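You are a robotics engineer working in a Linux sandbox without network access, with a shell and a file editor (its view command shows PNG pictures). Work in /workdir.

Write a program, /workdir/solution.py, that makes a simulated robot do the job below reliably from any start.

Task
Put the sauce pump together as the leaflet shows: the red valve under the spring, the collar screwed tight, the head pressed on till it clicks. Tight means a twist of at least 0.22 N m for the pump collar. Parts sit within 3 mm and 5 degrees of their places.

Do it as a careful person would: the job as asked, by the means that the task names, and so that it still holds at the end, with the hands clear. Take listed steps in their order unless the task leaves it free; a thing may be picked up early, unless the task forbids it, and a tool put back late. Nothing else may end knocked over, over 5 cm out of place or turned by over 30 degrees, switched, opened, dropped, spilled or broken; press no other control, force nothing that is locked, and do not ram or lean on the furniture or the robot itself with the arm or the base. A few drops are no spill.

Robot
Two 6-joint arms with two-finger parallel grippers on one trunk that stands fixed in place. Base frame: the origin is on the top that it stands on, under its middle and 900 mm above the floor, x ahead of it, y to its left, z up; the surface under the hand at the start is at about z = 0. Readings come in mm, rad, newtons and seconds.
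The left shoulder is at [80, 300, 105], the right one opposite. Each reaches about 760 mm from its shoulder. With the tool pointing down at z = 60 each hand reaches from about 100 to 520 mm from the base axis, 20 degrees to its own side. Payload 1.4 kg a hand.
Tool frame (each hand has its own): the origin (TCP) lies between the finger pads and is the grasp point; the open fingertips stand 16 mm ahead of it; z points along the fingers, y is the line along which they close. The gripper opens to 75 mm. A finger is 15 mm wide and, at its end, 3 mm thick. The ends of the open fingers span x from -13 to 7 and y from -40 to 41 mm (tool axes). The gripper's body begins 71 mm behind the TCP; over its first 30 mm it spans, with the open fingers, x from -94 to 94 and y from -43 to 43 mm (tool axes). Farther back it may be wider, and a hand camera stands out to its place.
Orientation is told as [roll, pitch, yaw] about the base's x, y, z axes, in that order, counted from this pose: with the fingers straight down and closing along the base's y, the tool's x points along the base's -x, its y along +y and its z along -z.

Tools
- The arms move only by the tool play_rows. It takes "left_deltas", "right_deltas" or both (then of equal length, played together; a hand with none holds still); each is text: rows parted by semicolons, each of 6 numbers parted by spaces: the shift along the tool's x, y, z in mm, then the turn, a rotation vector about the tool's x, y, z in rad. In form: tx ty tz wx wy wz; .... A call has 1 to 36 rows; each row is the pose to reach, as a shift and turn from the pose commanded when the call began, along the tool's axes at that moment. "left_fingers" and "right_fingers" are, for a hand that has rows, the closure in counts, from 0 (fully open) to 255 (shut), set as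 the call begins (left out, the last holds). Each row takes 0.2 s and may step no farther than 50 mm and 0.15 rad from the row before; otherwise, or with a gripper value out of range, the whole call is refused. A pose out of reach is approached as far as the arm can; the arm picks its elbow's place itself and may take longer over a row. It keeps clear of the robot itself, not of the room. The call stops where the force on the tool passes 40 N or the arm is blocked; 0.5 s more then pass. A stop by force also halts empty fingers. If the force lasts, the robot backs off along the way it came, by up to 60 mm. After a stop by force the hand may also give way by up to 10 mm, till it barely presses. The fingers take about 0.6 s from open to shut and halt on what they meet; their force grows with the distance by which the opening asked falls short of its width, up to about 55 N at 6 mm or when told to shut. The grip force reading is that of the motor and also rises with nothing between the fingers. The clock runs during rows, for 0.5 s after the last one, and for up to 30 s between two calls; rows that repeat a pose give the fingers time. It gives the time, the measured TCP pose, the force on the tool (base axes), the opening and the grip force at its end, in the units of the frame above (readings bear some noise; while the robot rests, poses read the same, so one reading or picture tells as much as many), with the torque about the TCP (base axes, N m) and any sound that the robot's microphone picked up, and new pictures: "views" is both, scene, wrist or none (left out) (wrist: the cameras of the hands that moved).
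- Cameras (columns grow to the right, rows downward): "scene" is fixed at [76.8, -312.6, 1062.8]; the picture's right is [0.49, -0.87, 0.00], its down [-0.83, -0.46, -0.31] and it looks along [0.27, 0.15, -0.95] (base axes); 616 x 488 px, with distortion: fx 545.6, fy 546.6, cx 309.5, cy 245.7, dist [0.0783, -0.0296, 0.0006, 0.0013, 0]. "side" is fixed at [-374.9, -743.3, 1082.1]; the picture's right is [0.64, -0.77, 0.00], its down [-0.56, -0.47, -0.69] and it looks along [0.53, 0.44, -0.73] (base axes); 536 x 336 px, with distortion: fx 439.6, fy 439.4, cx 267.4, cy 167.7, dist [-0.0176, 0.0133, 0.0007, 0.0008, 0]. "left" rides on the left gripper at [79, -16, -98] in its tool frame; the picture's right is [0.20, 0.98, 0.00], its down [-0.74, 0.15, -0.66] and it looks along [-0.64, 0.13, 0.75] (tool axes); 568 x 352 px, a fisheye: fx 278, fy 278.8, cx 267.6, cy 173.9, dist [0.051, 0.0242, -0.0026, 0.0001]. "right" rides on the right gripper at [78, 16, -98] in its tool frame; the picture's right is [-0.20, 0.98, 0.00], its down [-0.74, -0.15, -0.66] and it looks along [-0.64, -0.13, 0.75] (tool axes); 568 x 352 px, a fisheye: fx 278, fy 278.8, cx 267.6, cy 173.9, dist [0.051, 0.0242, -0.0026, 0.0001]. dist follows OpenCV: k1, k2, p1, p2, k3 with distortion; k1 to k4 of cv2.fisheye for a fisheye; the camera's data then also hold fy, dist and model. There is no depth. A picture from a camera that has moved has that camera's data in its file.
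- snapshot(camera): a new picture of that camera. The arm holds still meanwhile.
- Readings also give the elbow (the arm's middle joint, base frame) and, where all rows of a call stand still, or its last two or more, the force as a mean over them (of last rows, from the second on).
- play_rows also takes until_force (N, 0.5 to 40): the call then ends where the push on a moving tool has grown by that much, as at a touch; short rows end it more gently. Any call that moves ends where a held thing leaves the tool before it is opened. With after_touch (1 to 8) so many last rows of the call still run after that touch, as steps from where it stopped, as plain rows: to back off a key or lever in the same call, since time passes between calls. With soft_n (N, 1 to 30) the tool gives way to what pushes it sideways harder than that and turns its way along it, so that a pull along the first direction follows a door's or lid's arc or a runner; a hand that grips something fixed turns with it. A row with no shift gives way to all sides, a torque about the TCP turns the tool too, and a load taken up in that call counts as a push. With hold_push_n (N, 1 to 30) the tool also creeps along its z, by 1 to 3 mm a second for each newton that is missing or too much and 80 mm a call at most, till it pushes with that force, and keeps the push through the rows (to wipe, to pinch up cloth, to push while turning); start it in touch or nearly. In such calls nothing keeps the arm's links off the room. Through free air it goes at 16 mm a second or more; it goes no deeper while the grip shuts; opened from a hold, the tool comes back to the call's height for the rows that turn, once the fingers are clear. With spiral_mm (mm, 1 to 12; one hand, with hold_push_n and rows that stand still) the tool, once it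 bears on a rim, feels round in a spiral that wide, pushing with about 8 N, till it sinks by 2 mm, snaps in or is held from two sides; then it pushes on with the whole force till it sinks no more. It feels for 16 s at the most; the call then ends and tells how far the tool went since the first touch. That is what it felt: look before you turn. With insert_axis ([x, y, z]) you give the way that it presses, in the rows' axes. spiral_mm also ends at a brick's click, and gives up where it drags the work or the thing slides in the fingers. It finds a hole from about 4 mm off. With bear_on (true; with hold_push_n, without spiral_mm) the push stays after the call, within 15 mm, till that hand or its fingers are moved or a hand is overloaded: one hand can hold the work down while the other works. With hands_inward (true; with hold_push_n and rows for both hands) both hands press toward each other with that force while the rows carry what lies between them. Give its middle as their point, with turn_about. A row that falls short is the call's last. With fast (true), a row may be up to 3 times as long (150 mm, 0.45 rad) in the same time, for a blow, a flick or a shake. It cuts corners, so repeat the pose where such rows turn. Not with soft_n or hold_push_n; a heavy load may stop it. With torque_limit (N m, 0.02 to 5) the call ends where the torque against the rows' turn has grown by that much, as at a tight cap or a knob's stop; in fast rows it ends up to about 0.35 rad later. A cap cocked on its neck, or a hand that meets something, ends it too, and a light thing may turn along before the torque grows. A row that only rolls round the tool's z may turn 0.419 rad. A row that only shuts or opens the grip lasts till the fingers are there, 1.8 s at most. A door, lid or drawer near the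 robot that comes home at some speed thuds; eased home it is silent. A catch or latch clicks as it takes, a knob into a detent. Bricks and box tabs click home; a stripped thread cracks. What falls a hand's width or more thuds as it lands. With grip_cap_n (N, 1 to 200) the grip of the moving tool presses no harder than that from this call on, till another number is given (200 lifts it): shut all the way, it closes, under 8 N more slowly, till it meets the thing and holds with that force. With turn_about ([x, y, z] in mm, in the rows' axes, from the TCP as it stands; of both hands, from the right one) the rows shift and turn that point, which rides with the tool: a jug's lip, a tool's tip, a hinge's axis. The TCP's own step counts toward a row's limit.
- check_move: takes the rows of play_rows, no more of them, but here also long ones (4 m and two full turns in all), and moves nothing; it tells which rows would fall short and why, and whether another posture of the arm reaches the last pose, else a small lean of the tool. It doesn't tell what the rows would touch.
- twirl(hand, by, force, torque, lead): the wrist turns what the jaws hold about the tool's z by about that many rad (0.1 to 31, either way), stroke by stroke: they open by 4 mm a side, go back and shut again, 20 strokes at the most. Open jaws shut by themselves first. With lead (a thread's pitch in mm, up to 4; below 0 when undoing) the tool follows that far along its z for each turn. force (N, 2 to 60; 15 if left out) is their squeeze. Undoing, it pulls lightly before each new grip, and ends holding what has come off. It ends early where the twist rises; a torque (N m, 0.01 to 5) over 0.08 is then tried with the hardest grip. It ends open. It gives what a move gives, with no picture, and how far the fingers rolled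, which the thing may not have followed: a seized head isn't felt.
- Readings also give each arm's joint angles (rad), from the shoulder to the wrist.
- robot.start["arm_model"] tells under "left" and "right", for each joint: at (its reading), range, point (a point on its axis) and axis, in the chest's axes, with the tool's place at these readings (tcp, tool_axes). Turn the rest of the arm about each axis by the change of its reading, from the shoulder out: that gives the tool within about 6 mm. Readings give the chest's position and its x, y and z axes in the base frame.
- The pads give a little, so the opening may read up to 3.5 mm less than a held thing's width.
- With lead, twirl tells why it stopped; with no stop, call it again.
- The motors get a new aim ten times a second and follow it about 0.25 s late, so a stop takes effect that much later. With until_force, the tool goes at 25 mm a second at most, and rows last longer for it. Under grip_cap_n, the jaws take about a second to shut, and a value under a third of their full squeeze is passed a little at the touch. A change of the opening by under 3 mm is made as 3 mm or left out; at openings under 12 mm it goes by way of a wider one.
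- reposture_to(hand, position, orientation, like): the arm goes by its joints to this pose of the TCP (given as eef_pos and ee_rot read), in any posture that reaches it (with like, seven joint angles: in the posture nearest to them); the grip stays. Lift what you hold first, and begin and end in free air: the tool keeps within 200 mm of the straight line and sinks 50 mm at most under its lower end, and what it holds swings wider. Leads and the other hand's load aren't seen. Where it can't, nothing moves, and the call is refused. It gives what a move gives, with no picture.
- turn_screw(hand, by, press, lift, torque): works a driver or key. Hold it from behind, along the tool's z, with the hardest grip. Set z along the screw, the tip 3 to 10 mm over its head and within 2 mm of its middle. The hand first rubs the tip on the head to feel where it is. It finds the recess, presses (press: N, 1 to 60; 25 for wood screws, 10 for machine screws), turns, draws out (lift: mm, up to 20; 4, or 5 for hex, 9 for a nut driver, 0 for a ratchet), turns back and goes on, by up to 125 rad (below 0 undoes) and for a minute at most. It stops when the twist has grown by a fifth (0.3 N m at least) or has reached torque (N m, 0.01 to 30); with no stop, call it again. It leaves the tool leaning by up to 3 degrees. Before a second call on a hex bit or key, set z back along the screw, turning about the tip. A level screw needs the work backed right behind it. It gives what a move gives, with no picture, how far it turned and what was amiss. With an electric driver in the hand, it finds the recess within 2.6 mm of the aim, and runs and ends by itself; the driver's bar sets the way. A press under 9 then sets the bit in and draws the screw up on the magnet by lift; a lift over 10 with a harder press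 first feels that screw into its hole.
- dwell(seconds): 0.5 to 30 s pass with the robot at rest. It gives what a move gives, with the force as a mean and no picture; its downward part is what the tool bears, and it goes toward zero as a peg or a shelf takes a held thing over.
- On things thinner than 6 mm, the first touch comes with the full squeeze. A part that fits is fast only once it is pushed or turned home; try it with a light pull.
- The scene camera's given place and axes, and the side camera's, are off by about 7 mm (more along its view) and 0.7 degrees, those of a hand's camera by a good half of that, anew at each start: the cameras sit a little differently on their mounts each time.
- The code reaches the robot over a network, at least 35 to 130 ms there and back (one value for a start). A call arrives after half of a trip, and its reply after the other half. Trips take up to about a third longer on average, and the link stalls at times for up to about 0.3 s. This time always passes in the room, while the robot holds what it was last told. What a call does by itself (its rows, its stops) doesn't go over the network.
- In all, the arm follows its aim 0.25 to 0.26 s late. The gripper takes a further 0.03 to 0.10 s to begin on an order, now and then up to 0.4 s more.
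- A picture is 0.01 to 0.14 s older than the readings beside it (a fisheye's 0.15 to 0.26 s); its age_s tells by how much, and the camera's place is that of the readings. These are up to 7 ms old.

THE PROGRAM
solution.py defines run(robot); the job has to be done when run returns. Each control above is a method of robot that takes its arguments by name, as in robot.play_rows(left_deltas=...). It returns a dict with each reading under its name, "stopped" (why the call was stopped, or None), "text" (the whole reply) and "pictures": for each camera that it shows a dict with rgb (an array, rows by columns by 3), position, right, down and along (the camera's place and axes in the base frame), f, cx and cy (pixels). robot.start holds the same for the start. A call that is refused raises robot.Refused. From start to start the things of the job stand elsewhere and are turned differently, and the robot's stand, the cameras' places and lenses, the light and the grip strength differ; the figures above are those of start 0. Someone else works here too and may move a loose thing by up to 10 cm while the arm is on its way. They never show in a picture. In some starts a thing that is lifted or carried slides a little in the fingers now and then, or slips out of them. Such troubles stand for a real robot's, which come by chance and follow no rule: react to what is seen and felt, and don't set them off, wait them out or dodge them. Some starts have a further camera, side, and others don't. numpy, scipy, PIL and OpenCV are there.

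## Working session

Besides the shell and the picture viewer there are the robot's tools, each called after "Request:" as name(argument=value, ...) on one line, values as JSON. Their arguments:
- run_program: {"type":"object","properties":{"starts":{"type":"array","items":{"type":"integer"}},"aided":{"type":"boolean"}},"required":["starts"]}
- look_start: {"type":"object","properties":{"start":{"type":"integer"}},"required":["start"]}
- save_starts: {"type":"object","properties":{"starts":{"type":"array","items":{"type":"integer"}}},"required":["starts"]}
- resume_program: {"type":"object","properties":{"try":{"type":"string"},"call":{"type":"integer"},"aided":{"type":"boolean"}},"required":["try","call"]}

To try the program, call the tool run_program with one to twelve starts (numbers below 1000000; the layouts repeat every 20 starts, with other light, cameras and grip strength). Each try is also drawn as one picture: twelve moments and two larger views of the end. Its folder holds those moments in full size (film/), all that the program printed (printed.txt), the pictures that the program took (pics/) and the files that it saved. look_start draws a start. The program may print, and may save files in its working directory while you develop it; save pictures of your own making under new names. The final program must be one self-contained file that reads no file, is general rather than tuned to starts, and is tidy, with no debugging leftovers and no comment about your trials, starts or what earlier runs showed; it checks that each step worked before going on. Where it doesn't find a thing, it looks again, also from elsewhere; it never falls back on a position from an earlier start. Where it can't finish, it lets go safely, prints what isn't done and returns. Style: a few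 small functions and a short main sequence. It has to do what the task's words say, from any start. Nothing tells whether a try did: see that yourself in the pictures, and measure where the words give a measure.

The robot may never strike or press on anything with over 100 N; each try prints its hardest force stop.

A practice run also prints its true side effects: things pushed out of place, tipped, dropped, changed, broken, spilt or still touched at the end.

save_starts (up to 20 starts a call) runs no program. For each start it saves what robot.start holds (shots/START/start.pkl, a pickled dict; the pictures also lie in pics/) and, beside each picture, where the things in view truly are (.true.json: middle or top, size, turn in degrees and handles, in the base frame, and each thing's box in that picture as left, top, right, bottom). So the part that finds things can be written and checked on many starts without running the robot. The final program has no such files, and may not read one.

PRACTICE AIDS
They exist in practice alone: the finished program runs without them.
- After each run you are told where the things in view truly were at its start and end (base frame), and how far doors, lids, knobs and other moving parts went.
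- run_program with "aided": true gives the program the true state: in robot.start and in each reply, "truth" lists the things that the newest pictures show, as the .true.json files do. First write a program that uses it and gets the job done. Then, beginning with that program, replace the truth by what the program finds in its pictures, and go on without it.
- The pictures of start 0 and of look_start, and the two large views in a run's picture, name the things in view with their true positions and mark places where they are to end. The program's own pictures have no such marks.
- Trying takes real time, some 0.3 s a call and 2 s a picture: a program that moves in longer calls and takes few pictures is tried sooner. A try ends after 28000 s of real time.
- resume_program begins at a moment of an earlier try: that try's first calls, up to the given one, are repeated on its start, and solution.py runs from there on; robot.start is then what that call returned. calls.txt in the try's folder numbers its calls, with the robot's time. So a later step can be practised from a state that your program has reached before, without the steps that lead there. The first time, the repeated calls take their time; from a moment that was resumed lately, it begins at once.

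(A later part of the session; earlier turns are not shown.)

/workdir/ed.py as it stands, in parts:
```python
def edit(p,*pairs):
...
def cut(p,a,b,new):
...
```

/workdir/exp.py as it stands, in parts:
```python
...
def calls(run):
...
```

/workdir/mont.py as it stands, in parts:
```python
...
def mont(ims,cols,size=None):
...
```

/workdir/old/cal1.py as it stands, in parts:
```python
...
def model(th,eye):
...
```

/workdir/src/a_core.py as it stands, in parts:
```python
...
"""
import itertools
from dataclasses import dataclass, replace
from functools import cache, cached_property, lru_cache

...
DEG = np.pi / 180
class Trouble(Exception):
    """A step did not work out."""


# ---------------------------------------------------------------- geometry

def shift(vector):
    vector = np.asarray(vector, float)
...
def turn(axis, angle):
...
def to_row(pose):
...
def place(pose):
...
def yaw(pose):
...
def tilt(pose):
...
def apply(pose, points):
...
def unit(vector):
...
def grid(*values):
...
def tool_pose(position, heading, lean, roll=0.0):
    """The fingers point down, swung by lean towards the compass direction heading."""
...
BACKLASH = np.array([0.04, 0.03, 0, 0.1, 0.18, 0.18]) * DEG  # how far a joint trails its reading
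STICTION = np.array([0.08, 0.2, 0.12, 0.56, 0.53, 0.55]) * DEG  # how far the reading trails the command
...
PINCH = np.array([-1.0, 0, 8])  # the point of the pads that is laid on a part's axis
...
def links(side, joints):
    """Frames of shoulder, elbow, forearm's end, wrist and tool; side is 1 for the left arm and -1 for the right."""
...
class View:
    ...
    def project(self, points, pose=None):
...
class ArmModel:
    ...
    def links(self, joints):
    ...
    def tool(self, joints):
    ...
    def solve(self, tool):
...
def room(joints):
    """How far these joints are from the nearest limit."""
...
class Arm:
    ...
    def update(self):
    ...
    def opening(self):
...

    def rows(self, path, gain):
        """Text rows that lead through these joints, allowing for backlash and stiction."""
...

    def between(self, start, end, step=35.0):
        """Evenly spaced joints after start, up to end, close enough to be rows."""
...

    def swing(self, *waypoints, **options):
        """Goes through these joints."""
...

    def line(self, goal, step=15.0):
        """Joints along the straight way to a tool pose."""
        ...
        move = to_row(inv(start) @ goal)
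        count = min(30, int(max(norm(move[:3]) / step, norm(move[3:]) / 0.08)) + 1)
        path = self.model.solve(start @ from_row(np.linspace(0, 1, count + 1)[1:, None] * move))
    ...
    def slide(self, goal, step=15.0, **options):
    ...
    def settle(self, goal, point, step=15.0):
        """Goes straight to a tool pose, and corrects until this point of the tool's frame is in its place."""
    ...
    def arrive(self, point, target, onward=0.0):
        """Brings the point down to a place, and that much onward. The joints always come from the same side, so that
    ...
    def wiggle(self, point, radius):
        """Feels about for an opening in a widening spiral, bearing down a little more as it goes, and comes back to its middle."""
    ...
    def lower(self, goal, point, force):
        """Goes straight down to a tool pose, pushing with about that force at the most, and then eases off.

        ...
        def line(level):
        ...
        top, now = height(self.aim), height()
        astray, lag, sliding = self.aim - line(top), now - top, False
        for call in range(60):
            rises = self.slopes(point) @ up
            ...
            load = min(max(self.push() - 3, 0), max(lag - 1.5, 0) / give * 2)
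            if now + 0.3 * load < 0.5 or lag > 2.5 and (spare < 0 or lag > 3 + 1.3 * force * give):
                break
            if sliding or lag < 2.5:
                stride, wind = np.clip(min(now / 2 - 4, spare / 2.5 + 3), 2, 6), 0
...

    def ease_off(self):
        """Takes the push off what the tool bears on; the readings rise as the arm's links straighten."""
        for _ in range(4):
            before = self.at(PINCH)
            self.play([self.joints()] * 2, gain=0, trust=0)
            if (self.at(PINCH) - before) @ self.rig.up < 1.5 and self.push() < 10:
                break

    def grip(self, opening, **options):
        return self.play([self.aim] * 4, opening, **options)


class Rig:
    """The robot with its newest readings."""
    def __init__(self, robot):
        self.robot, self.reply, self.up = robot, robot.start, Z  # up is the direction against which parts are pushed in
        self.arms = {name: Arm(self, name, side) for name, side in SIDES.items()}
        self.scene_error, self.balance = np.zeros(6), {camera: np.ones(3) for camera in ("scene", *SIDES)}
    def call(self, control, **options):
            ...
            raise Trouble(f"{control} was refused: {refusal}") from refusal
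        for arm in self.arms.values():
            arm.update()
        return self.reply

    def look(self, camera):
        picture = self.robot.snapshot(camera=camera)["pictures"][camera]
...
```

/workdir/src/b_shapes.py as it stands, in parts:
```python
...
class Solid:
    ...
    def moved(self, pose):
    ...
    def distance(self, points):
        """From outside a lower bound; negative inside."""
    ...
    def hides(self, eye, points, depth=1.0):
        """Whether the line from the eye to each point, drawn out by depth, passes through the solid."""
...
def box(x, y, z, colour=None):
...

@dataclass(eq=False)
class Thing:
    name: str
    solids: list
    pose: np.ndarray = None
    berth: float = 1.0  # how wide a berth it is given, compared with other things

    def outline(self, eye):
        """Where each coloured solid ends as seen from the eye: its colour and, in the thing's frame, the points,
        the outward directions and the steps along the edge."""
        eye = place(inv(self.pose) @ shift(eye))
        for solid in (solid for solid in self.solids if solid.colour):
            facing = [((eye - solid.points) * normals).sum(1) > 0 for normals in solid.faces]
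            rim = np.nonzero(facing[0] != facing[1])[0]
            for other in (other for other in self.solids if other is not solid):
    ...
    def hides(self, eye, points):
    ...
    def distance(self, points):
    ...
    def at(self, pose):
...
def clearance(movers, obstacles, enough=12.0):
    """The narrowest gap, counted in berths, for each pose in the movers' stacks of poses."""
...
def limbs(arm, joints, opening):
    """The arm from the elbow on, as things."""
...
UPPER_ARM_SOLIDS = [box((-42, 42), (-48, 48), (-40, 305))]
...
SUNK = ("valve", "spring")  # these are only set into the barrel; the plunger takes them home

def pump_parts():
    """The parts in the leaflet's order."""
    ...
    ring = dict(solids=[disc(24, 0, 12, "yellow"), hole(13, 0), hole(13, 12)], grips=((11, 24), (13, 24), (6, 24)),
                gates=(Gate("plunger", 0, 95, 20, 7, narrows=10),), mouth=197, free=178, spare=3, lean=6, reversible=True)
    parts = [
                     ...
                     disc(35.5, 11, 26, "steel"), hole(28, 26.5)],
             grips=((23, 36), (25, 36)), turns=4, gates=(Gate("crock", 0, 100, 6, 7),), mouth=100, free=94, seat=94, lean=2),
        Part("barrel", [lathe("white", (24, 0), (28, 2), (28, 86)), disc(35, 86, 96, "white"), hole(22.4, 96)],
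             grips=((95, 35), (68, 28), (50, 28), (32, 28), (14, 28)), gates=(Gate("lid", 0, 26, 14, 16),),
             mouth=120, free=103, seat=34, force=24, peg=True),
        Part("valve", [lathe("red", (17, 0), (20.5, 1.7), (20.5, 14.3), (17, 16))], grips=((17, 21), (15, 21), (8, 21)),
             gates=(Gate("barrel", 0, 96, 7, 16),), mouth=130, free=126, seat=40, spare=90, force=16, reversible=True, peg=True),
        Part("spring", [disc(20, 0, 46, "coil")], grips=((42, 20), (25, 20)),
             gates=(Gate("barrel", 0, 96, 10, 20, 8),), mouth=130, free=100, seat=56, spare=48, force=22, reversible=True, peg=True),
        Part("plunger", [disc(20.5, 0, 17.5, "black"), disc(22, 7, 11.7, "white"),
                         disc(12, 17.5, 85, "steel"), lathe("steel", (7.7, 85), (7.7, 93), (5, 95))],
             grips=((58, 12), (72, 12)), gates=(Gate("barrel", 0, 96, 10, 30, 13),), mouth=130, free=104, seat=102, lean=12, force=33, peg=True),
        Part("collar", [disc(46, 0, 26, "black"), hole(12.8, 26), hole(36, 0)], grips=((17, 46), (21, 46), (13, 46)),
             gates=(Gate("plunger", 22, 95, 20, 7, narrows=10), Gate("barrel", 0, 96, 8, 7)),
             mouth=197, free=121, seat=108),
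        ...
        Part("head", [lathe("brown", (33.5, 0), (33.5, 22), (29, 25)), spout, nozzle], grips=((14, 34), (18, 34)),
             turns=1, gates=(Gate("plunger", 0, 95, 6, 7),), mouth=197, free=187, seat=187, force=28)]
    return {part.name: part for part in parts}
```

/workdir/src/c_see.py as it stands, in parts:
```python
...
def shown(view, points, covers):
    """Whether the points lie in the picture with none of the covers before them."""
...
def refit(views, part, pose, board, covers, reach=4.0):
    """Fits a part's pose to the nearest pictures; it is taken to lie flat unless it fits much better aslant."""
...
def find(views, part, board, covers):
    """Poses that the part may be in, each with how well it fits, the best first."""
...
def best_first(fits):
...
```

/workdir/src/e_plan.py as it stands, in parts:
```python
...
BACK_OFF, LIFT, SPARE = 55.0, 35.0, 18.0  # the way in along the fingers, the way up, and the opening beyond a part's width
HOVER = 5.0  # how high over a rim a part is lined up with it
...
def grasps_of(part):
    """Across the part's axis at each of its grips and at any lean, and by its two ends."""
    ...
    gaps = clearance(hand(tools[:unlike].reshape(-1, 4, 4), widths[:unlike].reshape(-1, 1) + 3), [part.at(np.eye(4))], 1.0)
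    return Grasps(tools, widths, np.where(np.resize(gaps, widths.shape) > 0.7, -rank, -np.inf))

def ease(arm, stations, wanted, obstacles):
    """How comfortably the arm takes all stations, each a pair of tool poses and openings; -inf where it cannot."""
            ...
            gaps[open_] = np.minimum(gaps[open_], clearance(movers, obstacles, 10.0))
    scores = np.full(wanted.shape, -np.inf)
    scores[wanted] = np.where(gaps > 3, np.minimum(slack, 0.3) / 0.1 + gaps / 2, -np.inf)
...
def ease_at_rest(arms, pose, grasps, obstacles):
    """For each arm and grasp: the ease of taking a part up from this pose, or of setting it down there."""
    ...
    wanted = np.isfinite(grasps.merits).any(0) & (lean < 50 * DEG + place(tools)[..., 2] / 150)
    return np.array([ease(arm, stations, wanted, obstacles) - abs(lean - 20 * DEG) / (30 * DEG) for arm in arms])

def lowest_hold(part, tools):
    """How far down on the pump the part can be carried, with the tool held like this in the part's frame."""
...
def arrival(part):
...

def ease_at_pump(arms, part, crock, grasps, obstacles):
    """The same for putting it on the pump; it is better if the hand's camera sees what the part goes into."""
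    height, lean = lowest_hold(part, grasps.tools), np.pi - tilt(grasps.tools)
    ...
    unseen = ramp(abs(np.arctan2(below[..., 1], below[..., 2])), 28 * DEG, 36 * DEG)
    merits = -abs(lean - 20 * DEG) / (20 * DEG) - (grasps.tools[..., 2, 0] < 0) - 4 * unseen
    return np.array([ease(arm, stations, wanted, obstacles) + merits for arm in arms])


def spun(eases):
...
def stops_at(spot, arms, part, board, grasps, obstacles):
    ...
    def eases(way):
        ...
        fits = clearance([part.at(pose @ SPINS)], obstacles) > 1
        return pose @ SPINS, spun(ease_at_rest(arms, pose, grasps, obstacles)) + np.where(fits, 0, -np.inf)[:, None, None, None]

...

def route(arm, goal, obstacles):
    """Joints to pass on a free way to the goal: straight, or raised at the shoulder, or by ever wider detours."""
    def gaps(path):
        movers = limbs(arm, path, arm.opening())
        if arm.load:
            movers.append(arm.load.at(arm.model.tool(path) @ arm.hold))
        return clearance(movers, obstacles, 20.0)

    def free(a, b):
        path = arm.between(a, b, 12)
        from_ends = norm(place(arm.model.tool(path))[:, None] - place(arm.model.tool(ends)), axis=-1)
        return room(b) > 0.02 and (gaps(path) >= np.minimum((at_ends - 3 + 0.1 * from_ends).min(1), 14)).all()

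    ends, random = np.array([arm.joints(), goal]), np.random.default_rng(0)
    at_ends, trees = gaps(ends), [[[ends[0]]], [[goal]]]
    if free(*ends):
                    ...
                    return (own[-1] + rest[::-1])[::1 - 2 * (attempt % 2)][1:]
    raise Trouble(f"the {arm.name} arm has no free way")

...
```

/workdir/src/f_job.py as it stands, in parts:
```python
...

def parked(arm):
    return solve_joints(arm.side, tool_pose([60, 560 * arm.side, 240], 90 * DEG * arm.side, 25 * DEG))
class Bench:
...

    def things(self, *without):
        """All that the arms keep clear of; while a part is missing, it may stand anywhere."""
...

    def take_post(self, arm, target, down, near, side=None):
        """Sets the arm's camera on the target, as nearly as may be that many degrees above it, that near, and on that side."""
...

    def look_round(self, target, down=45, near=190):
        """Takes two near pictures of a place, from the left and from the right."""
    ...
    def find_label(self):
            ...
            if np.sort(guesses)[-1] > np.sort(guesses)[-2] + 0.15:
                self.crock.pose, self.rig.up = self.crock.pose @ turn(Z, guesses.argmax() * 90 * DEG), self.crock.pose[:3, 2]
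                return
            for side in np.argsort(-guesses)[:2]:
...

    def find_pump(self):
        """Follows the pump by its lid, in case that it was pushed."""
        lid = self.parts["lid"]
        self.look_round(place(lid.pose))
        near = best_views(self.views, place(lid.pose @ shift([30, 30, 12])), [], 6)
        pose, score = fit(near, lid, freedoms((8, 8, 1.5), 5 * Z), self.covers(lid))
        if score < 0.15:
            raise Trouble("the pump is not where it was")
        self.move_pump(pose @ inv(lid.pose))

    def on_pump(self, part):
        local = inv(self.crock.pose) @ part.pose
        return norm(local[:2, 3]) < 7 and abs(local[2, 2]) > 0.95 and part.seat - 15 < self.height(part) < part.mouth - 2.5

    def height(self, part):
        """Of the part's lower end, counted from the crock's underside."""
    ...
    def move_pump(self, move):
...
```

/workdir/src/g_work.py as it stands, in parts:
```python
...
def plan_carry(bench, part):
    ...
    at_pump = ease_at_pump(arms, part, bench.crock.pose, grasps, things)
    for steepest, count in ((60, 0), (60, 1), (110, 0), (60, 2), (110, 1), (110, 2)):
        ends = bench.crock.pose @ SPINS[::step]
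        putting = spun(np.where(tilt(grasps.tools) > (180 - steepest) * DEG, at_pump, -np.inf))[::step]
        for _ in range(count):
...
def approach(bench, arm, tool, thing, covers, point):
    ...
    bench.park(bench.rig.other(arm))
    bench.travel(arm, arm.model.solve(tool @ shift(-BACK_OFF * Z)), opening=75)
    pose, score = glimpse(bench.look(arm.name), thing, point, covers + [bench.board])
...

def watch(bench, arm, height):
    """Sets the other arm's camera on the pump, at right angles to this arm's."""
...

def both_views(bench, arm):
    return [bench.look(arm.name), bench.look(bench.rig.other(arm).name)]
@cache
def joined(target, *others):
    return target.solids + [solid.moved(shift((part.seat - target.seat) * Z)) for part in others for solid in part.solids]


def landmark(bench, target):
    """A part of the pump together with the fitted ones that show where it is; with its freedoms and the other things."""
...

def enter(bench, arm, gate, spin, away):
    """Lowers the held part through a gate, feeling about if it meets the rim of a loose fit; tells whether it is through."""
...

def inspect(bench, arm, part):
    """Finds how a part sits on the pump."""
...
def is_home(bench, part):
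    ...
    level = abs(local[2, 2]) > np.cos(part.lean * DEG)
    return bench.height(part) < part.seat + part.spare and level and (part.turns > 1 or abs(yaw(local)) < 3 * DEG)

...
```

```bash
cd /workdir && grep -h HEARD runs/0[34]*/log.txt | awk '{$1="";print}' | sort | uniq -c | sort -rn | head; cat > p1.py <<'E'
from ed import *
cut('src/a_core.py','    def rows(self, path, gain):','    def between(','''    def rows(self, commands):
        """As text: the rows that lead from the first of these joints through the others."""
        tools = links(self.side, np.array(commands))[-1]
        return ";".join(" ".join(f"{value:.4f}" for value in row) for row in to_row(inv(tools[0]) @ tools[1:]))

    def play(self, path, opening=None, gain=6, trust=1.0, **options):
        """One call through these joints, allowing for backlash and stiction.

        Trust is how far the readings after it tell where the command lies; in touch they do not."""
        most, commands = BACKLASH + STICTION, [self.aim + self.extra]
        for before, joints in itertools.pairwise([self.aim, *self.between(self.aim, path[0], 42), *path[1:]]):
            self.extra = np.clip(self.extra + gain * (joints - before), -most, most)
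            commands.append(joints + self.extra)
        if opening is not None:
            options[self.name + "_fingers"] = int(round(255 * (1 - opening / 75)))
        reply = self.rig.call("play_rows", **{self.name + "_deltas": self.rows(commands)}, **options)
        if reply["stopped"]:
            self.extra, trust = self.slack, 1.0
        self.aim = path[-1] + trust * (self.joints() - path[-1])
        if self.load and self.opening() < 4:
            lost, self.load = self.load, None
            raise Trouble(f"the {lost.name} slipped out of the fingers")
        return reply

''')
cut('src/a_core.py','    def swing(','    def line(','''    def through(self, waypoints):
        """Joints that lead through the waypoints and wait at each, as the arm would else cut the corner."""
        return np.vstack([[*self.between(a, b), b, b] for a, b in itertools.pairwise([self.joints(), *waypoints])])

    def swing(self, *waypoints, **options):
        path = self.through(waypoints)
        for rows in np.array_split(path, len(path) // 33 + 1):
            stopped = self.play(rows, **options)["stopped"]
            if stopped or norm(self.at(PINCH) - self.at(PINCH, rows[-1])) > 30:
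                raise Trouble(f"the {self.name} arm was stopped on its way")

''')
edit('src/a_core.py',('count = min(30, int(','count = min(26, int('),
('''        astray, lag, sliding = self.aim - line(top), now - top, False
''','''        astray, lag, sliding, snaps = self.aim - line(top), now - top, False, self.rig.snaps
'''),
('''            if now + 0.3 * load < 0.5 or lag > 2.5 and (spare < 0 or lag > 3 + 1.3 * force * give):
                break
''','''            if now + 0.3 * load < 0.5 or lag > 2.5 and (spare < 0 or lag > 3 + 1.3 * force * give) or self.rig.snaps > snaps:
                break
'''),
('''Goes straight down to a tool pose, pushing with about that force at the most, and then eases off.''',
'''Goes straight down to a tool pose or a snap, pushing with about that force at the most, and then eases off.'''),
('''        self.robot, self.reply, self.up = robot, robot.start, Z  # up is the direction against which parts are pushed in
''','''        self.robot, self.reply, self.snaps = robot, robot.start, 0
        self.up = Z  # the direction against which parts are pushed in
'''),
('''        for arm in self.arms.values():
            arm.update()
        return self.reply
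''','''        self.snaps += "snap" in str(self.reply.get("heard"))
        for arm in self.arms.values():
            arm.update()
        return self.reply

    def allows(self, arm, waypoints, then=()):
        """Whether the robot, which keeps its arms well apart, would take one along a way and then the other through some joints."""
        other, path = self.other(arm), arm.through(waypoints)
        path = path[::-len(path) // 28][::-1]
        moves = {arm: [*path] + [path[-1]] * len(then), other: [other.aim] * len(path) + [*then]}
        try:
            reply = self.robot.check_move(**{each.name + "_deltas": each.rows([each.aim, *rows]) for each, rows in moves.items()})
        except self.robot.Refused:
            return False
        return "every row is in reach" in reply["text"]
'''))
cut('src/a_core.py','    def ease_off(','    def grip(','''    def ease_off(self):
        """Takes the push off what the tool bears on; the readings rise as the arm's links straighten."""
        before, wound = self.at(PINCH), (self.at(PINCH) - self.at(PINCH, self.aim)) @ self.rig.up
        self.play([self.joints()] * 2, gain=0, trust=0)
        for _ in range(2):
            risen, before = (self.at(PINCH) - before) @ self.rig.up, self.at(PINCH)
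            if 1.5 < risen < 0.75 * wound:
                self.play([self.joints()] * 2, gain=0, trust=0)
            wound = risen
        if wound > 5:
            self.aim = self.joints()

''')
cut('src/e_plan.py','def route(','    ends, random =','''def route(arm, goal, obstacles):
    """Joints to pass on a free way to the goal: straight, or raised at the shoulder, or by ever wider detours."""
    def gaps(path):
        movers = limbs(arm, path, arm.opening() if arm.load else 75)
        if arm.load:
            movers.append(arm.load.at(arm.model.tool(path) @ arm.hold))
        return clearance(movers, obstacles, 30.0)

    def free(a, b):
        path = arm.between(a, b, 12)
        from_ends = norm(place(arm.model.tool(path))[:, None] - place(arm.model.tool(ends)), axis=-1)
        needed = np.minimum((np.minimum(at_ends, 22) - 3 + 0.12 * from_ends).min(1), 25)
        return room(b) > 0.02 and (gaps(path) >= needed).all()

''')
edit('src/e_plan.py',
('''    merits = -abs(lean - 20 * DEG) / (20 * DEG) - (grasps.tools[..., 2, 0] < 0) - 4 * unseen
    return np.array([ease(arm, stations, wanted, obstacles) + merits for arm in arms])
''','''    merits = -abs(lean - 20 * DEG) / (20 * DEG) - 3 * steep(arms[0], grasps) - 4 * unseen
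    return np.array([ease(arm, stations, wanted, obstacles) + merits
                     + 3 * abs(low[..., :2, 1] @ unit(place(crock)[:2] - [80, -300 * arm.side])) for arm in arms])
'''),
('''def ease_at_pump(arms, part, crock, grasps, obstacles):
    """The same for putting it on the pump; it is better if the hand's camera sees what the part goes into."""''',
'''def steep(arm, grasps):
    """Whether the hand's camera looks down on the part rather than at its side."""
    return unit(place(grasps.tools @ arm.model.mount - grasps.tools @ shift(PINCH)))[..., 2] > np.cos(38 * DEG)


def ease_at_pump(arms, part, crock, grasps, obstacles):
    """The same for putting it on the pump. It is better if the hand's camera sees what the part goes into, and if
    the other arm can look along the line on which the fingers close, as a part may swing about that line."""'''),
('''    scores = np.full(wanted.shape, -np.inf)''','''    scores = np.full(wanted.shape, -np.inf, np.float32)'''),
('''    return np.array([ease(arm, stations, wanted, obstacles) - abs(lean - 20 * DEG) / (30 * DEG) for arm in arms])''',
'''    return np.array([ease(arm, stations, wanted, obstacles) - abs(lean - 20 * DEG) / (30 * DEG) for arm in arms], np.float32)'''),
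('''+ np.where(fits, 0, -np.inf)[:, None, None, None]''','''+ np.float32(np.where(fits, 0, -np.inf))[:, None, None, None]'''),
('''np.where(np.resize(gaps, widths.shape) > 0.7, -rank, -np.inf))''','''np.float32(np.where(np.resize(gaps, widths.shape) > 0.7, -rank, -np.inf)))'''),
('''[80, -300 * arm.side])) for arm in arms])''','''[80, -300 * arm.side])) for arm in arms], np.float32)'''))
cut('src/f_job.py','    def things(','    def look(','''    def things(self, *without, pump=0.5):
        """All that the arms keep clear of, the pump by this berth; while a part is missing, it may stand anywhere."""
        missing = [part.length for part in self.parts.values() if part.pose is None]
        unknown = [Thing("unknown", [box((-230, 200), (-400, 400), (0, max(missing) + 18))], self.board.pose, 0.6)] if missing else []
        known = [replace(part, berth=pump) if part in self.fitted else part for part in self.covers(*without)]
        return self.fixtures + unknown + known

    def obstacles(self, arm, berth, then=()):
        """These and the other arm, where it is and where it goes then."""
        other = self.rig.other(arm)
        pieces = [Thing("upper arm", UPPER_ARM_SOLIDS, other.model.links(other.joints())[0])]
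        pieces += [piece for joints in (other.joints(), *then) for piece in limbs(other, joints, other.opening())]
        return self.things(arm.load, pump=1.0) + [replace(piece, berth=berth) for piece in pieces]

    def travel(self, arm, joints):
        for berth in BERTHS:
            way = route(arm, joints, self.obstacles(arm, berth))
            if self.rig.allows(arm, way):
                break
        arm.swing(*way, opening=None if arm.load else 75)

    def park(self, *arms):
        for arm in arms:
            if abs(arm.joints() - parked(arm)).max() > 0.1:
                self.travel(arm, parked(arm))

''')
cut('src/f_job.py','    def take_post(','    def look_round(','''    def take_post(self, arm, target, down, near, side=None, then=()):
        """Sets the arm's camera on the target, as nearly as may be that many degrees above it, that near, and on that
        side; it leaves the other arm room to go through the joints in then."""
        options = [lookouts(arm, target, near + np.array([0, 35, 80, 140]), aside) for aside in (0, -150, 150)]
        joints, eyes = map(np.concatenate, zip(*options))
        lines = unit(eyes - target)
        costs = abs(np.arcsin(lines[:, 2]) / DEG - down) / 15 + norm(eyes - target, axis=1) / 70 + abs(joints[:, 5]) / 4
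        costs[len(options[0][0]):] += 2
        if side is not None:
            costs += 4 * norm(unit(lines[:, :2]) - unit(side[:2]), axis=1)
        for cover in self.obstacles(arm, 1):
            costs += 5 * cover.hides(target, eyes) * (cover.distance(target[None]) > 6)
        joints = joints[np.argsort(costs)]
        for berth in BERTHS:
            obstacles = self.obstacles(arm, berth, then)
            while len(joints) and not (clear := clearance(limbs(arm, joints[:60], 75), obstacles, 26.0) > 25).any():
                joints = joints[60:]
            if len(joints):
                post, joints = joints[clear.argmax()], joints[clear.argmax() + 1:]
                with suppress(NoWay):
                    way = route(arm, post, self.obstacles(arm, berth))
                    if self.rig.allows(arm, way, then):
                        arm.swing(*way, opening=75)
                        return True
        return False

''')
edit('src/f_job.py',('''def parked(arm):''','''BERTHS = (1.3, 1.6, 2, 2.5, 3)  # ever wider berths to give the other arm, until the robot is content


def parked(arm):'''))
edit('src/a_core.py',('''    """A step did not work out."""
''','''    """A step did not work out."""


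class NoWay(Trouble):
    """There is no free way to a place."""
'''),('import itertools\n','import itertools\nfrom contextlib import suppress\n'))
edit('src/e_plan.py',('raise Trouble(f"the {arm.name} arm has no free way")','raise NoWay(f"the {arm.name} arm has no free way")'))
edit('src/g_work.py',('tool @ shift(-BACK_OFF * Z)), opening=75)','tool @ shift(-BACK_OFF * Z)))'))
cut('src/g_work.py','def watch(','def both_views(','''def watch(bench, arm, height, tools=()):
    """Sets the other arm's camera on the pump, along the line on which this arm's fingers close; it leaves room for these tool poses."""
    target, other, side = place(bench.crock.pose @ shift(height * Z)), bench.rig.other(arm), arm.pose()[:3, 1]
    side = side * np.sign(side @ (place(other.model.links(other.joints())[0]) - target))
    then = [joints for joints in map(arm.model.solve, tools) if room(joints) > 0]
    if not bench.take_post(other, target, 22 if height > 150 else 30, 170, side, then):
        raise Trouble("the other hand cannot watch the pump")


''')
cut('src/g_work.py','def enter(','def inspect(','''def enter(bench, arm, gate, spin, away, force):
    """Lowers the held part through a gate, feeling about if it meets the rim; tells whether it is through."""
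    def lower(push):
        return arm.lower(tool_at(bench, arm, gate, spin, offset(bench, part, gate) * [1, 1, 0] - gate.depth * Z), point, push)

    part, point = arm.load, place(arm.hold @ shift(gate.own * Z))
    arm.arrive(point, place(tool_at(bench, arm, gate, spin, away) @ shift(point)), HOVER + gate.narrows + 2)
    left, enough = lower(force), gate.depth - 3 if part.peg else min(gate.depth / 2, 5)
    for radius in gate.feel:
        if left > 0.8 * enough:
            arm.wiggle(point, radius)
            left = lower(force)
    sight(bench, arm, gate, entered=True)
    if part.peg and left > enough and norm(offset(bench, part, gate)[:2]) < 1.3:
        left = lower(part.force)
        sight(bench, arm, gate, entered=True)
    return max(left, offset(bench, part, gate)[2] + gate.depth) < enough


def insert(bench, arm, spin):
    """Leads the held part through its gates, lifting it and looking again whenever it stays on a rim."""
    part = arm.load
    high, low = (bench.crock.pose @ spin @ shift(height * Z) @ inv(arm.hold)
                 for height in (arrival(part), lowest_hold(part, inv(arm.hold))))
    bench.travel(arm, arm.model.solve(high))
    watch(bench, arm, part.mouth, [shift(-20 * Z) @ low, low @ shift(-BACK_OFF * Z)])
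    sight(bench, arm, part.gates[0])
    for gate in part.gates:
        for attempt in range(8):
            away = np.sqrt(max(attempt - 1, 0)) * turn(Z, 2.4 * attempt)[:3, 0] / 2 + (HOVER + gate.blocked * (attempt == 0)) * Z
            turned = spin @ turn(Z, DEG * np.sign(attempt) * (-1) ** attempt * (part.name == "lid"))
            line_up(bench, arm, gate, turned, away)
            if enter(bench, arm, gate, turned, away, gate.force + min(attempt, 3) * 2 * part.peg):
                break
            arm.slide(shift((HOVER + 6 - offset(bench, part, gate)[2]) * bench.rig.up) @ arm.pose())
        else:
            raise Trouble(f"the {part.name} does not go in")


def straighten(bench, arm, spin):
    """Sets the held head square on the stem, which leaves it some play."""
    part, gate = arm.load, arm.load.gates[0]
    for _ in range(4):
        sight(bench, arm, gate, entered=True)
        if norm(to_row(inv(bench.crock.pose @ spin) @ part.pose)[3:]) < 1.5 * DEG:
            break
        arm.settle(tool_at(bench, arm, gate, spin, offset(bench, part, gate) * Z), place(arm.hold))


def push_down(bench, arm, spin):
    """Takes the held part down the pump as far as the fingers can, leaves it there and looks how it sits."""
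    part, low = arm.load, lowest_hold(arm.load, inv(arm.hold))
    goal = place(inv(bench.crock.pose) @ part.pose) * [1, 1, 0] + (low - (12 if low == part.seat else 4)) * Z
    force = 7 if part.name == "head" and bench.rig.snaps else part.force
    arm.lower(bench.crock.pose @ shift(goal) @ spin @ inv(arm.hold), place(arm.hold), force)
    if part.name == "head":
        watch(bench, arm, part.mouth, [arm.pose() @ shift(-BACK_OFF * Z)])
        straighten(bench, arm, spin)
    let_go(arm)
    if part.name not in SUNK:
        inspect(bench, arm, part)


''')
edit('src/g_work.py',('''        putting = spun(np.where(tilt(grasps.tools) > (180 - steepest) * DEG, at_pump, -np.inf))[::step]''',
'''        putting = spun(np.where(plain | anyhow, at_pump, -np.inf))[::step]'''),
('''    for steepest, count in ((60, 0), (60, 1), (110, 0), (60, 2), (110, 1), (110, 2)):''',
'''    plain = (tilt(grasps.tools) > 120 * DEG) & ((part.name == "barrel") | ~steep(arms[0], grasps))
    for anyhow, count in ((False, 0), (False, 1), (True, 0), (False, 2), (True, 1), (True, 2)):'''),
('''and (part.turns > 1 or abs(yaw(local)) < 3 * DEG)''','''and (part.name != "head" or bench.rig.snaps and abs(yaw(local)) < 3 * DEG)'''))
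cut('src/b_shapes.py','@dataclass\nclass Gate:','@dataclass(eq=False)\nclass Part','''@dataclass
class Gate:
    """Where a rim of a part has to pass a rim of one that is in place."""
    target: str
    own: float  # the two rims' heights in their parts' frames
    other: float
    depth: float  # how far the part has to go to be surely past it
    force: float = 7.0  # the push that this may take
    feel: tuple = (3.5, 5)  # how widely to feel about for the opening
    blocked: float = 0.0  # how far the part that went in before may still stick out there
    narrows: float = 0.0  # how much lower the way is narrowest


''')
edit('src/b_shapes.py',('Gate("plunger", 0, 95, 20, 7, narrows=10)','Gate("plunger", 0, 95, 20, narrows=10)'),
('Gate("crock", 0, 100, 6, 7)','Gate("crock", 0, 100, 6)'),('Gate("lid", 0, 26, 14, 16)','Gate("lid", 0, 26, 14, 9, (2.5,))'),
('Gate("barrel", 0, 96, 7, 16)','Gate("barrel", 0, 96, 7, 13, ())'),('Gate("barrel", 0, 96, 10, 20, 8)','Gate("barrel", 0, 96, 10, 15, (), 8)'),
('Gate("barrel", 0, 96, 10, 30, 13)','Gate("barrel", 0, 96, 10, 25, (), 13)'),('Gate("plunger", 22, 95, 20, 7, narrows=10), Gate("barrel", 0, 96, 8, 7)','Gate("plunger", 22, 95, 20, narrows=10), Gate("barrel", 0, 96, 8)'),
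('Gate("plunger", 0, 95, 6, 7)','Gate("plunger", 0, 95, 5, feel=(2.5, 4))'))
cut('src/f_job.py','    def find_pump(','    def on_pump(','''    def find_pump(self):
        """Finds the crock with all that is on it, in case that it was moved."""
        pump = replace(self.crock, solids=joined(self.crock, *(part for part in self.fitted if part.name not in SUNK)))
        before, others = self.crock.pose, self.covers(self.crock, *self.fitted)
        self.look_round(place(before @ shift(80 * Z)))
        pose, score = refit(self.views, pump, before, self.board, others)
        if score < 0.3:
            pose, score = best_first(find(self.views, pump, self.board, others) + [(pose, score)])[0]
        if score < 0.2:
            raise Trouble("the pump is not to be found")
        self.move_pump(pose @ turn(Z, -np.round(yaw(inv(before) @ pose) / (90 * DEG)) * 90 * DEG) @ inv(before))
        if norm(place(pose - before)) > 15:
            self.find_label()

''')
cut('src/g_work.py','@cache\ndef joined(','def landmark(','')
edit('src/b_shapes.py',('''def pump_parts():''','''@cache
def joined(first, *others):
    """The solids of these parts as they sit on the pump, in the first one's frame."""
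    return first.solids + [solid.moved(shift((part.seat - first.seat) * Z)) for part in others for solid in part.solids]


def pump_parts():'''))
edit('src/f_job.py',('''                self.crock.pose, self.rig.up = self.crock.pose @ turn(Z, guesses.argmax() * 90 * DEG), self.crock.pose[:3, 2]
''','''                self.move_pump(self.crock.pose @ turn(Z, guesses.argmax() * 90 * DEG) @ inv(self.crock.pose))
                self.rig.up = self.crock.pose[:3, 2]
'''))
E
PYTHONPATH=. python p1.py; cat t_col.py | head -30; python - <<'E'
from exp import *
import pickle
L=calls('044_start126');print([ (c[1],c[3]['text'][:400]) for c in L if c[1]=='check_move'][:2])
E
```

```text
      1  HEARD ['heard: thud'] {'heard': 'thud'}
      1  HEARD ['heard: snap'] {'heard': 'snap'}
from t_c import *
def truth_pose(p,t,st):
    h=max(S.corners[:,2].max() for S in p.solids)
    y=t['yaw']*DEG;tl=t['tilt']*DEG
    if t['tilt'] in(0,180): M=true_pose(p,t)
    else: M=shift(t['centre'])@turn(Z,y+90*DEG)@turn(Y,tl)@shift(-h/2*Z)
    return M
def gauge(st):
    t=st['truth']['pump drying board'];return place(st['board'])-[*t['centre'][:2],0]
def board_colour(v,st):
    a,c=np.meshgrid(np.arange(-120,121,8),np.arange(-300,301,8));P=apply(st['board'],np.stack([a,c,0*a+12],-1).reshape(-1,3))
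    px=sample(v.picture['rgb'].astype(np.float32),v.project(P));px=px[np.isfinite(px).all(1)];px=px[px[:,2]>1.15*px[:,0]+3]
    return np.median(px,0) if len(px)>30 else None
if __name__=='__main__':
    D={};refs=[]
    rng=np.random.default_rng(0)
    for s in range(20,40):
        V,st=load(s);parts=pump_parts();g=gauge(st)
        for n,p in parts.items(): p.pose=shift(g)@truth_pose(p,tru(st,n),st)
        for v in V[:-1]:
            ref=board_colour(v,st)
            if ref is None: continue
            refs.append((s,v.camera=='scene',*ref));im=cv2.GaussianBlur(v.picture['rgb'].astype(np.float32),(0,0),.7)
            for n,p in parts.items():
                t=tru(st,n)
                if (s,n)==(26,'lid') or (t['tilt']%180 and n in('lid','crock','head','collar','barrel')): continue
                S=p.solids[0];loc=S.centre+(S.skin-S.centre)*(.9 if n in('crock','lid') else .45)
                if n=='lid': loc=loc[norm(loc[:,:2],axis=1)>38]
                if n=='barrel': loc=S.centre+(S.skin-S.centre)*[.4,.4,.6]
                if 'ring' in n.split(): loc=S.centre+(S.skin-S.centre)*[.8,.8,.3]
[('check_move', 'left hand would fall short: row 10, 11, 12, 13, 14, 15, 16, 17, 18, 19, 20, 21, 22, 23, 24, 25, 26, 27, 28, 29, 30 (row 10: the arm would meet the other arm; short by 8.0 mm and 0.0 rad; no clear posture reaches the last pose from here; it does with the tool turned by [0.035, -0.262, 0.035] rad about the base axes)'), ('check_move', 'left hand would fall short: row 9, 10, 11, 12, 13, 14, 15, 16, 17, 18, 19, 20, 21, 22, 23, 24, 25, 26, 27, 28, 29, 30 (row 9: the arm would meet the other arm; short by 6.0 mm and 0.0 rad; no clear posture reaches the last pose from here; it does with the tool turned by [-0.367, 0.297, -0.227] rad about the base axes)')]
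```

```bash
cd /workdir
time python t_p.py "range(20,40)" 2>&1 | cut -c1-220
```

```text
21 lid r18/25; bar l13/45; val r15/35; spr l13/45; plu r18/25; col r18/35; fir r16/25; sec r15/55; hea r18/35 
20 lid r17/25; bar r15/25; val l15/35; spr r14/25; plu r17/35; col r17/35; fir r15/35; sec r17/35; hea r38/15>0>r17/45 (12s) ['head(0.21) 35mm 0deg']
22 lid l18/25; bar l15/25; val l16/25; spr r15/25; plu r18/25; col r18/35; fir r16/25; sec l31/65>30>r17/25 (17s); hea r18/35 
23 lid r18/25; bar r15/35; val l15/35; spr r31/55>0>r15/25; plu r18/25; col r18/35; fir r15/35; sec r18/35; hea r39/15>0>r18/35 (11s) 
24 lid r18/25; bar l25/95>90>l13/55 (11s); val r15/25; spr r15/25; plu r18/35; col r18/35; fir r15/35; sec r18/35; hea r16/35 ['barrel(0.31) 10mm 1deg']
26 lid r18/25; bar r16/25; val r16/25; spr r15/25; plu r18/25; col r18/35; fir r16/25; sec r18/25; hea r18/35 
25 lid r18/25; bar r15/25; val r14/45; spr r15/25; plu r18/25; col r18/35; fir r15/35; sec r18/35; hea r35/45>0>r17/35 (14s) ['head(0.32) 2mm 9deg']
27 lid l18/25; bar l16/25; val l16/25; spr r14/35; plu r18/35; col r18/35; fir l14/45; sec r17/35; hea r39/15>0>l18/35 (14s) 
28 lid r18/25; bar r18/105>90>r12/55 (11s); val r14/45; spr r15/25; plu r18/25; col r18/35; fir r37/25>0>r16/25 (18s); sec r30/105>90>l17/55 (14s); hea r39/25>0>r17/35 (14s) 
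29 lid r18/25; bar r36/75>0>r16/25 (12s); val r16/25; spr r15/25; plu r18/25; col r18/35; fir r16/25; sec r33/65>30>r18/25 (16s); hea r39/25>0>r17/35 (17s) 
31 lid l18/25; bar r16/25; val l16/25; spr r35/65>0>r15/25; plu r18/25; col l18/35; fir r16/25; sec r18/25; hea r39/15>0>r18/35 (13s) 
30 lid r18/25; bar r23/105>90>l13/45 (11s); val l15/25; spr r15/25; plu r18/35; col r18/35; fir r16/25; sec l16/45; hea r38/35>0>r17/35 (16s) 
32 lid l16/25; bar r14/25; val l14/35; spr l30/65>0>l14/35; plu l15/45; col l16/45; fir l14/45; sec l16/45; hea r38/15>0>l16/45 (11s) 
34 lid r18/25; bar r15/35; val r11/15; spr r15/25; plu r18/25; col r18/35; fir r15/35; sec r14/55; hea r18/35 ['second ring(0.31) 4mm -8deg']
33 lid r18/25; bar l16/25; val l16/25; spr r15/25; plu r18/25; col r18/35; fir l16/25; sec l29/95>90>l17/45 (15s); hea r16/35 
35 lid l18/25; bar l15/25; val l16/25; spr l15/25; plu l18/35; col l18/35; fir r15/35; sec r31/75>30>l17/35 (14s); hea r10/45 
37 lid l15/25; bar l14/25; val l16/25; spr r14/35; plu l18/35; col r18/35; fir r15/35; sec r18/35; hea r18/35 
36 lid r18/25; bar r23/105>90>r13/45 (8s); val r15/35; spr FAIL t91; plu r18/25; col r18/35; fir r34/25>0>r16/25 (15s); sec r18/25; hea r18/35 ['spring(0.32) 212mm 89deg']
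39 lid l17/25; bar l16/25; val l16/25; spr r15/25; plu l18/25; col l18/35; fir l15/25; sec l17/25; hea r17/35 
38 lid l18/25; bar l15/25; val l16/25; spr l15/25; plu l18/25; col l18/35; fir l15/35; sec l18/35; hea r39/15>0>r18/35 (15s) 
real	3m44.834s
user	7m16.593s
sys	0m1.599s
```

```bash
cd /workdir && cat > t_x.py <<'E'
from exp import *
from t_w import offline
for run in('042_start128/b0097_barrel.pkl',):
    b,st=offline(run);p=b.parts['barrel'];print(p.pose.round(2),b.board.pose[:3,3],yaw(b.board.pose)/DEG, (inv(b.board.pose)@p.pose)[:3,3],(inv(b.board.pose)@p.pose@shift(96*Z))[:3,3])
    g=grasps_of(p);T=b.things(p)
    for drop in [None]+T:
        e=ease_at_rest(b.arms,p.pose,g,[t for t in T if t is not drop])+g.merits;print(drop and drop.name,np.isfinite(e).sum((1,2)),end='; ')
    e=ease_at_rest(b.arms,p.pose,g,[])+g.merits;print('\nnone',np.isfinite(e).sum((1,2)))
    for a,s,k in zip(*np.nonzero(np.isfinite(e))):
        tool=p.pose@g.tools[s,k];q=b.arms[a].model.solve(tool[None]);L=limbs(b.arms[a],q,g.widths[s,k]+SPARE)
        gaps={(m.name,t.name):clearance([m],[t],10.)[0] for m in L for t in T};w=min(gaps,key=gaps.get)
        if gaps[w]>-3: print(a,s,'h',place(g.tools[s,k]@shift(PINCH))[2].round(),'lean',((np.pi-tilt(tool))/DEG).round(),w,round(gaps[w],1),end=' | ')
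E
python t_x.py | cut -c1-2500
```

```text
[[  -0.01    0.39    0.92  470.84]
 [  -0.02    0.92   -0.39 -216.99]
 [  -1.     -0.02    0.     15.73]
 [   0.      0.      0.      1.  ]] [ 333.98 -220.88   -0.  ] -0.014528095055322517 [136.86   3.92  15.73] [225.16 -33.75  15.73]
None [0 0]; top [0 1]; board [0 0]; behind [ 0 18]; sockets [0 0]; feet [0 0]; crock [0 0]; lid [0 0]; valve [0 0]; spring [0 0]; plunger [0 0]; collar [0 0]; first ring [0 0]; second ring [0 0]; head [0 0]; 
none [  7 159]
1 0 h 32.0 lean 35.0 ('body', 'crock') -2.6 | 1 0 h 14.0 lean 35.0 ('body', 'crock') -2.8 | 1 1 h 32.0 lean 28.0 ('body', 'crock') -1.7 | 1 2 h 14.0 lean 29.0 ('body', 'lid') -1.4 | 1 22 h 14.0 lean 39.0 ('body', 'valve') 5.1 | 1 23 h 50.0 lean 29.0 ('palm', 'behind') -0.8 | 1 23 h 32.0 lean 22.0 ('palm', 'behind') -2.7 | 1 23 h 14.0 lean 22.0 ('body', 'crock') 1.9 | 1 23 h 14.0 lean 29.0 ('body', 'crock') -2.8 | 
```

```bash
cd /workdir && cat > t_x.py <<'E'
from exp import *
from t_w import offline
b,st=offline('042_start128/b0097_barrel.pkl');p=b.parts['barrel'];c=place(p.pose@shift(60*Z))
T=[t for t in b.fixtures if t.name=='behind'][0]
def draw(v):
    im=cv2.resize(v.picture['rgb'][:,:,::-1],None,fx=1.2,fy=1.2)
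    for s in T.solids[:3]:
        for x,y in v.project(apply(T.pose,s.points))*1.2:
            if abs(x)<3000 and abs(y)<3000: cv2.circle(im,(int(x),int(y)),1,(0,0,255),-1)
    return cv2.resize(im,(680,420))
V=sorted([v for v in b.views if v.camera!='scene' and shown(v,c[None],[])[0]],key=lambda v:norm(place(v.pose)-c))
print([round(norm(place(v.pose)-c)) for v in V])
cv2.imwrite('v/a.jpg',mont([draw(v)[::-1,::-1].copy() for v in V[:4]],2))
E
python t_x.py
```

```text
[307, 370, 370, 371, 371, 373, 373, 379, 379, 386, 409, 417, 436, 455, 466, 472, 482, 483]
```

View /workdir/v/a.jpg

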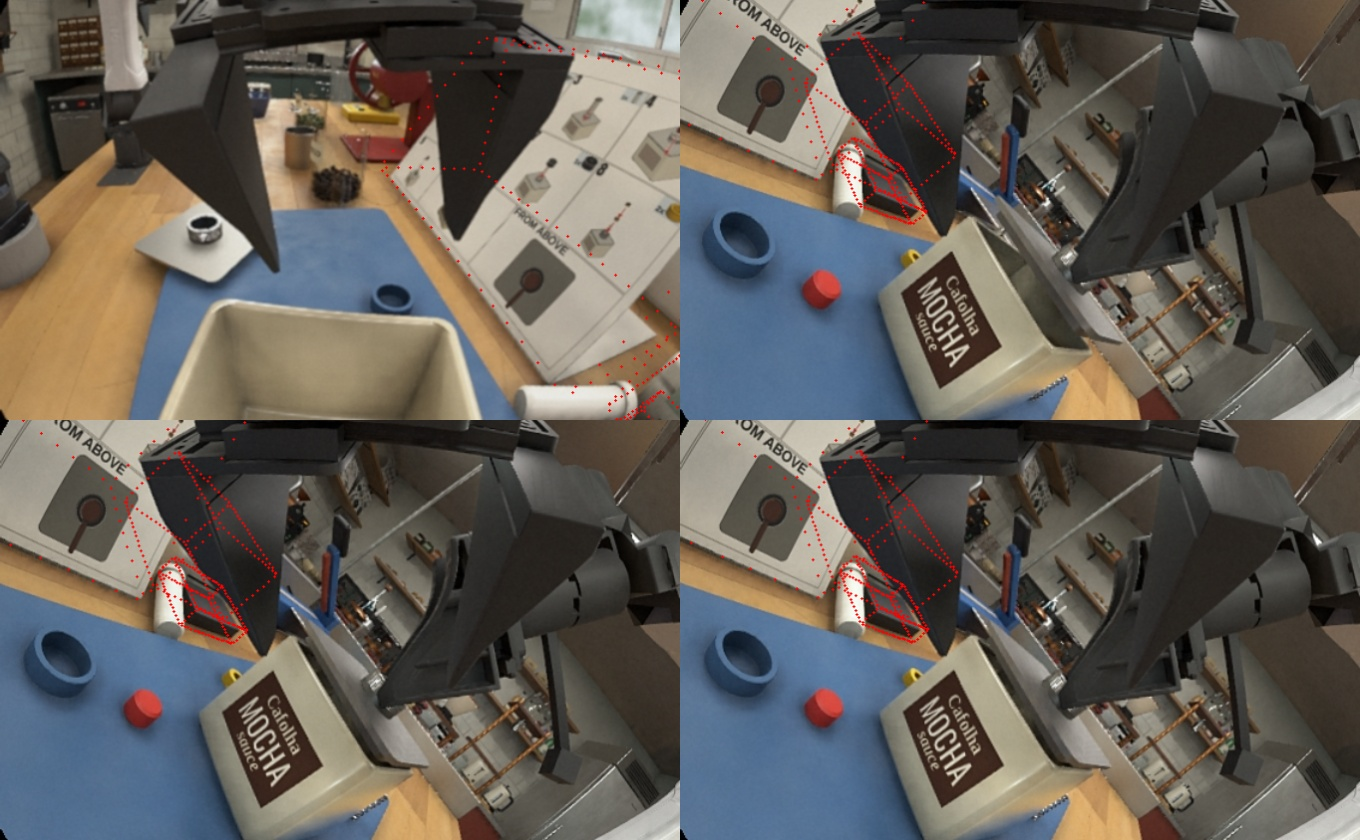

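```bash
cd /workdir && cat > t_x.py <<'E'
from exp import *
from t_w import offline
import sys
b,st=offline(sys.argv[1]);p=b.parts['barrel'];T=b.things(p);print(place(inv(b.board.pose)@b.crock.pose),b.board.pose[:2,3],place(inv(b.board.pose)@p.pose))
h,lean,spin=grid([8,14,23,32,41,50,68,95],np.arange(-145,146,5)*DEG,np.arange(0,360,7.5)*DEG)
tools=p.pose@turn(Z,spin)@tool_pose(h[:,None]*Z,0,lean)@shift(-PINCH);L=np.pi-tilt(tools);R=[]
for a in b.arms:
    sts=[(tools,46),(tools@shift(-22*Z),46),(tools@shift(-55*Z),75),(shift(35*Z)@tools,28)]
    Q=[a.model.solve(t) for t,_ in sts];ok=(L<60*DEG)&(np.min([room(q) for q in Q],0)>.04);idx=np.flatnonzero(ok)
    G=np.array([[clearance([m],[t],10.) for m in limbs(a,q[idx],o) for t in T] for q,(_,o) in zip(Q,sts)])
    names=[(m.name,t.name) for m in limbs(a,Q[0][:1],46) for t in T]
    g=G.min((0,1))
    for i in np.argsort(-g)[:6]:
        s,k=np.unravel_index(G[:,:,i].argmin(),G.shape[:2]);j=idx[i];print(a.name,'h',h[j],'lean',round(lean[j]/DEG),'spin',spin[j]/DEG,'L',round(L[j]/DEG),'gap %.1f'%g[i],'station',s,names[k],G[:,:,i].min(1))
E
python t_x.py 042_start128/b0097_barrel.pkl
```

```text
[-15.94 -18.04  13.68] [ 333.98 -220.88] [136.86   3.92  15.73]
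left h 8 lean 120 spin 315.0 L 53 gap -18.9 station 0 ('finger', 'top') [-18.92   2.21  10.    10.  ]
left h 14 lean 120 spin 315.0 L 53 gap -18.9 station 0 ('finger', 'top') [-18.92   2.13  10.    10.  ]
left h 23 lean 135 spin 337.5 L 50 gap -19.2 station 0 ('body', 'board') [-19.16  -8.63   5.64 -15.29]
left h 14 lean 135 spin 337.5 L 50 gap -19.2 station 0 ('body', 'board') [-19.16  -8.63   2.51 -14.03]
left h 8 lean 135 spin 337.5 L 50 gap -19.2 station 0 ('body', 'board') [-19.16  -8.63   2.98 -13.18]
left h 8 lean 125 spin 322.5 L 50 gap -19.4 station 0 ('body', 'board') [-19.35   9.18  10.     4.09]
right h 8 lean 100 spin 345.0 L 19 gap 4.7 station 0 ('body', 'crock') [ 4.7 10.  10.  10. ]
right h 14 lean 100 spin 345.0 L 19 gap 3.9 station 0 ('body', 'crock') [ 3.88 10.   10.   10.  ]
right h 8 lean 105 spin 345.0 L 22 gap 2.6 station 0 ('body', 'crock') [ 2.6   8.94 10.    2.98]
right h 14 lean 105 spin 337.5 L 28 gap 1.9 station 0 ('finger', 'top') [ 1.94 10.   10.   10.  ]
right h 8 lean 105 spin 337.5 L 28 gap 1.9 station 0 ('finger', 'top') [ 1.94 10.   10.   10.  ]
right h 14 lean 105 spin 345.0 L 22 gap 1.3 station 3 ('body', 'lid') [ 1.89  8.42 10.    1.29]
```

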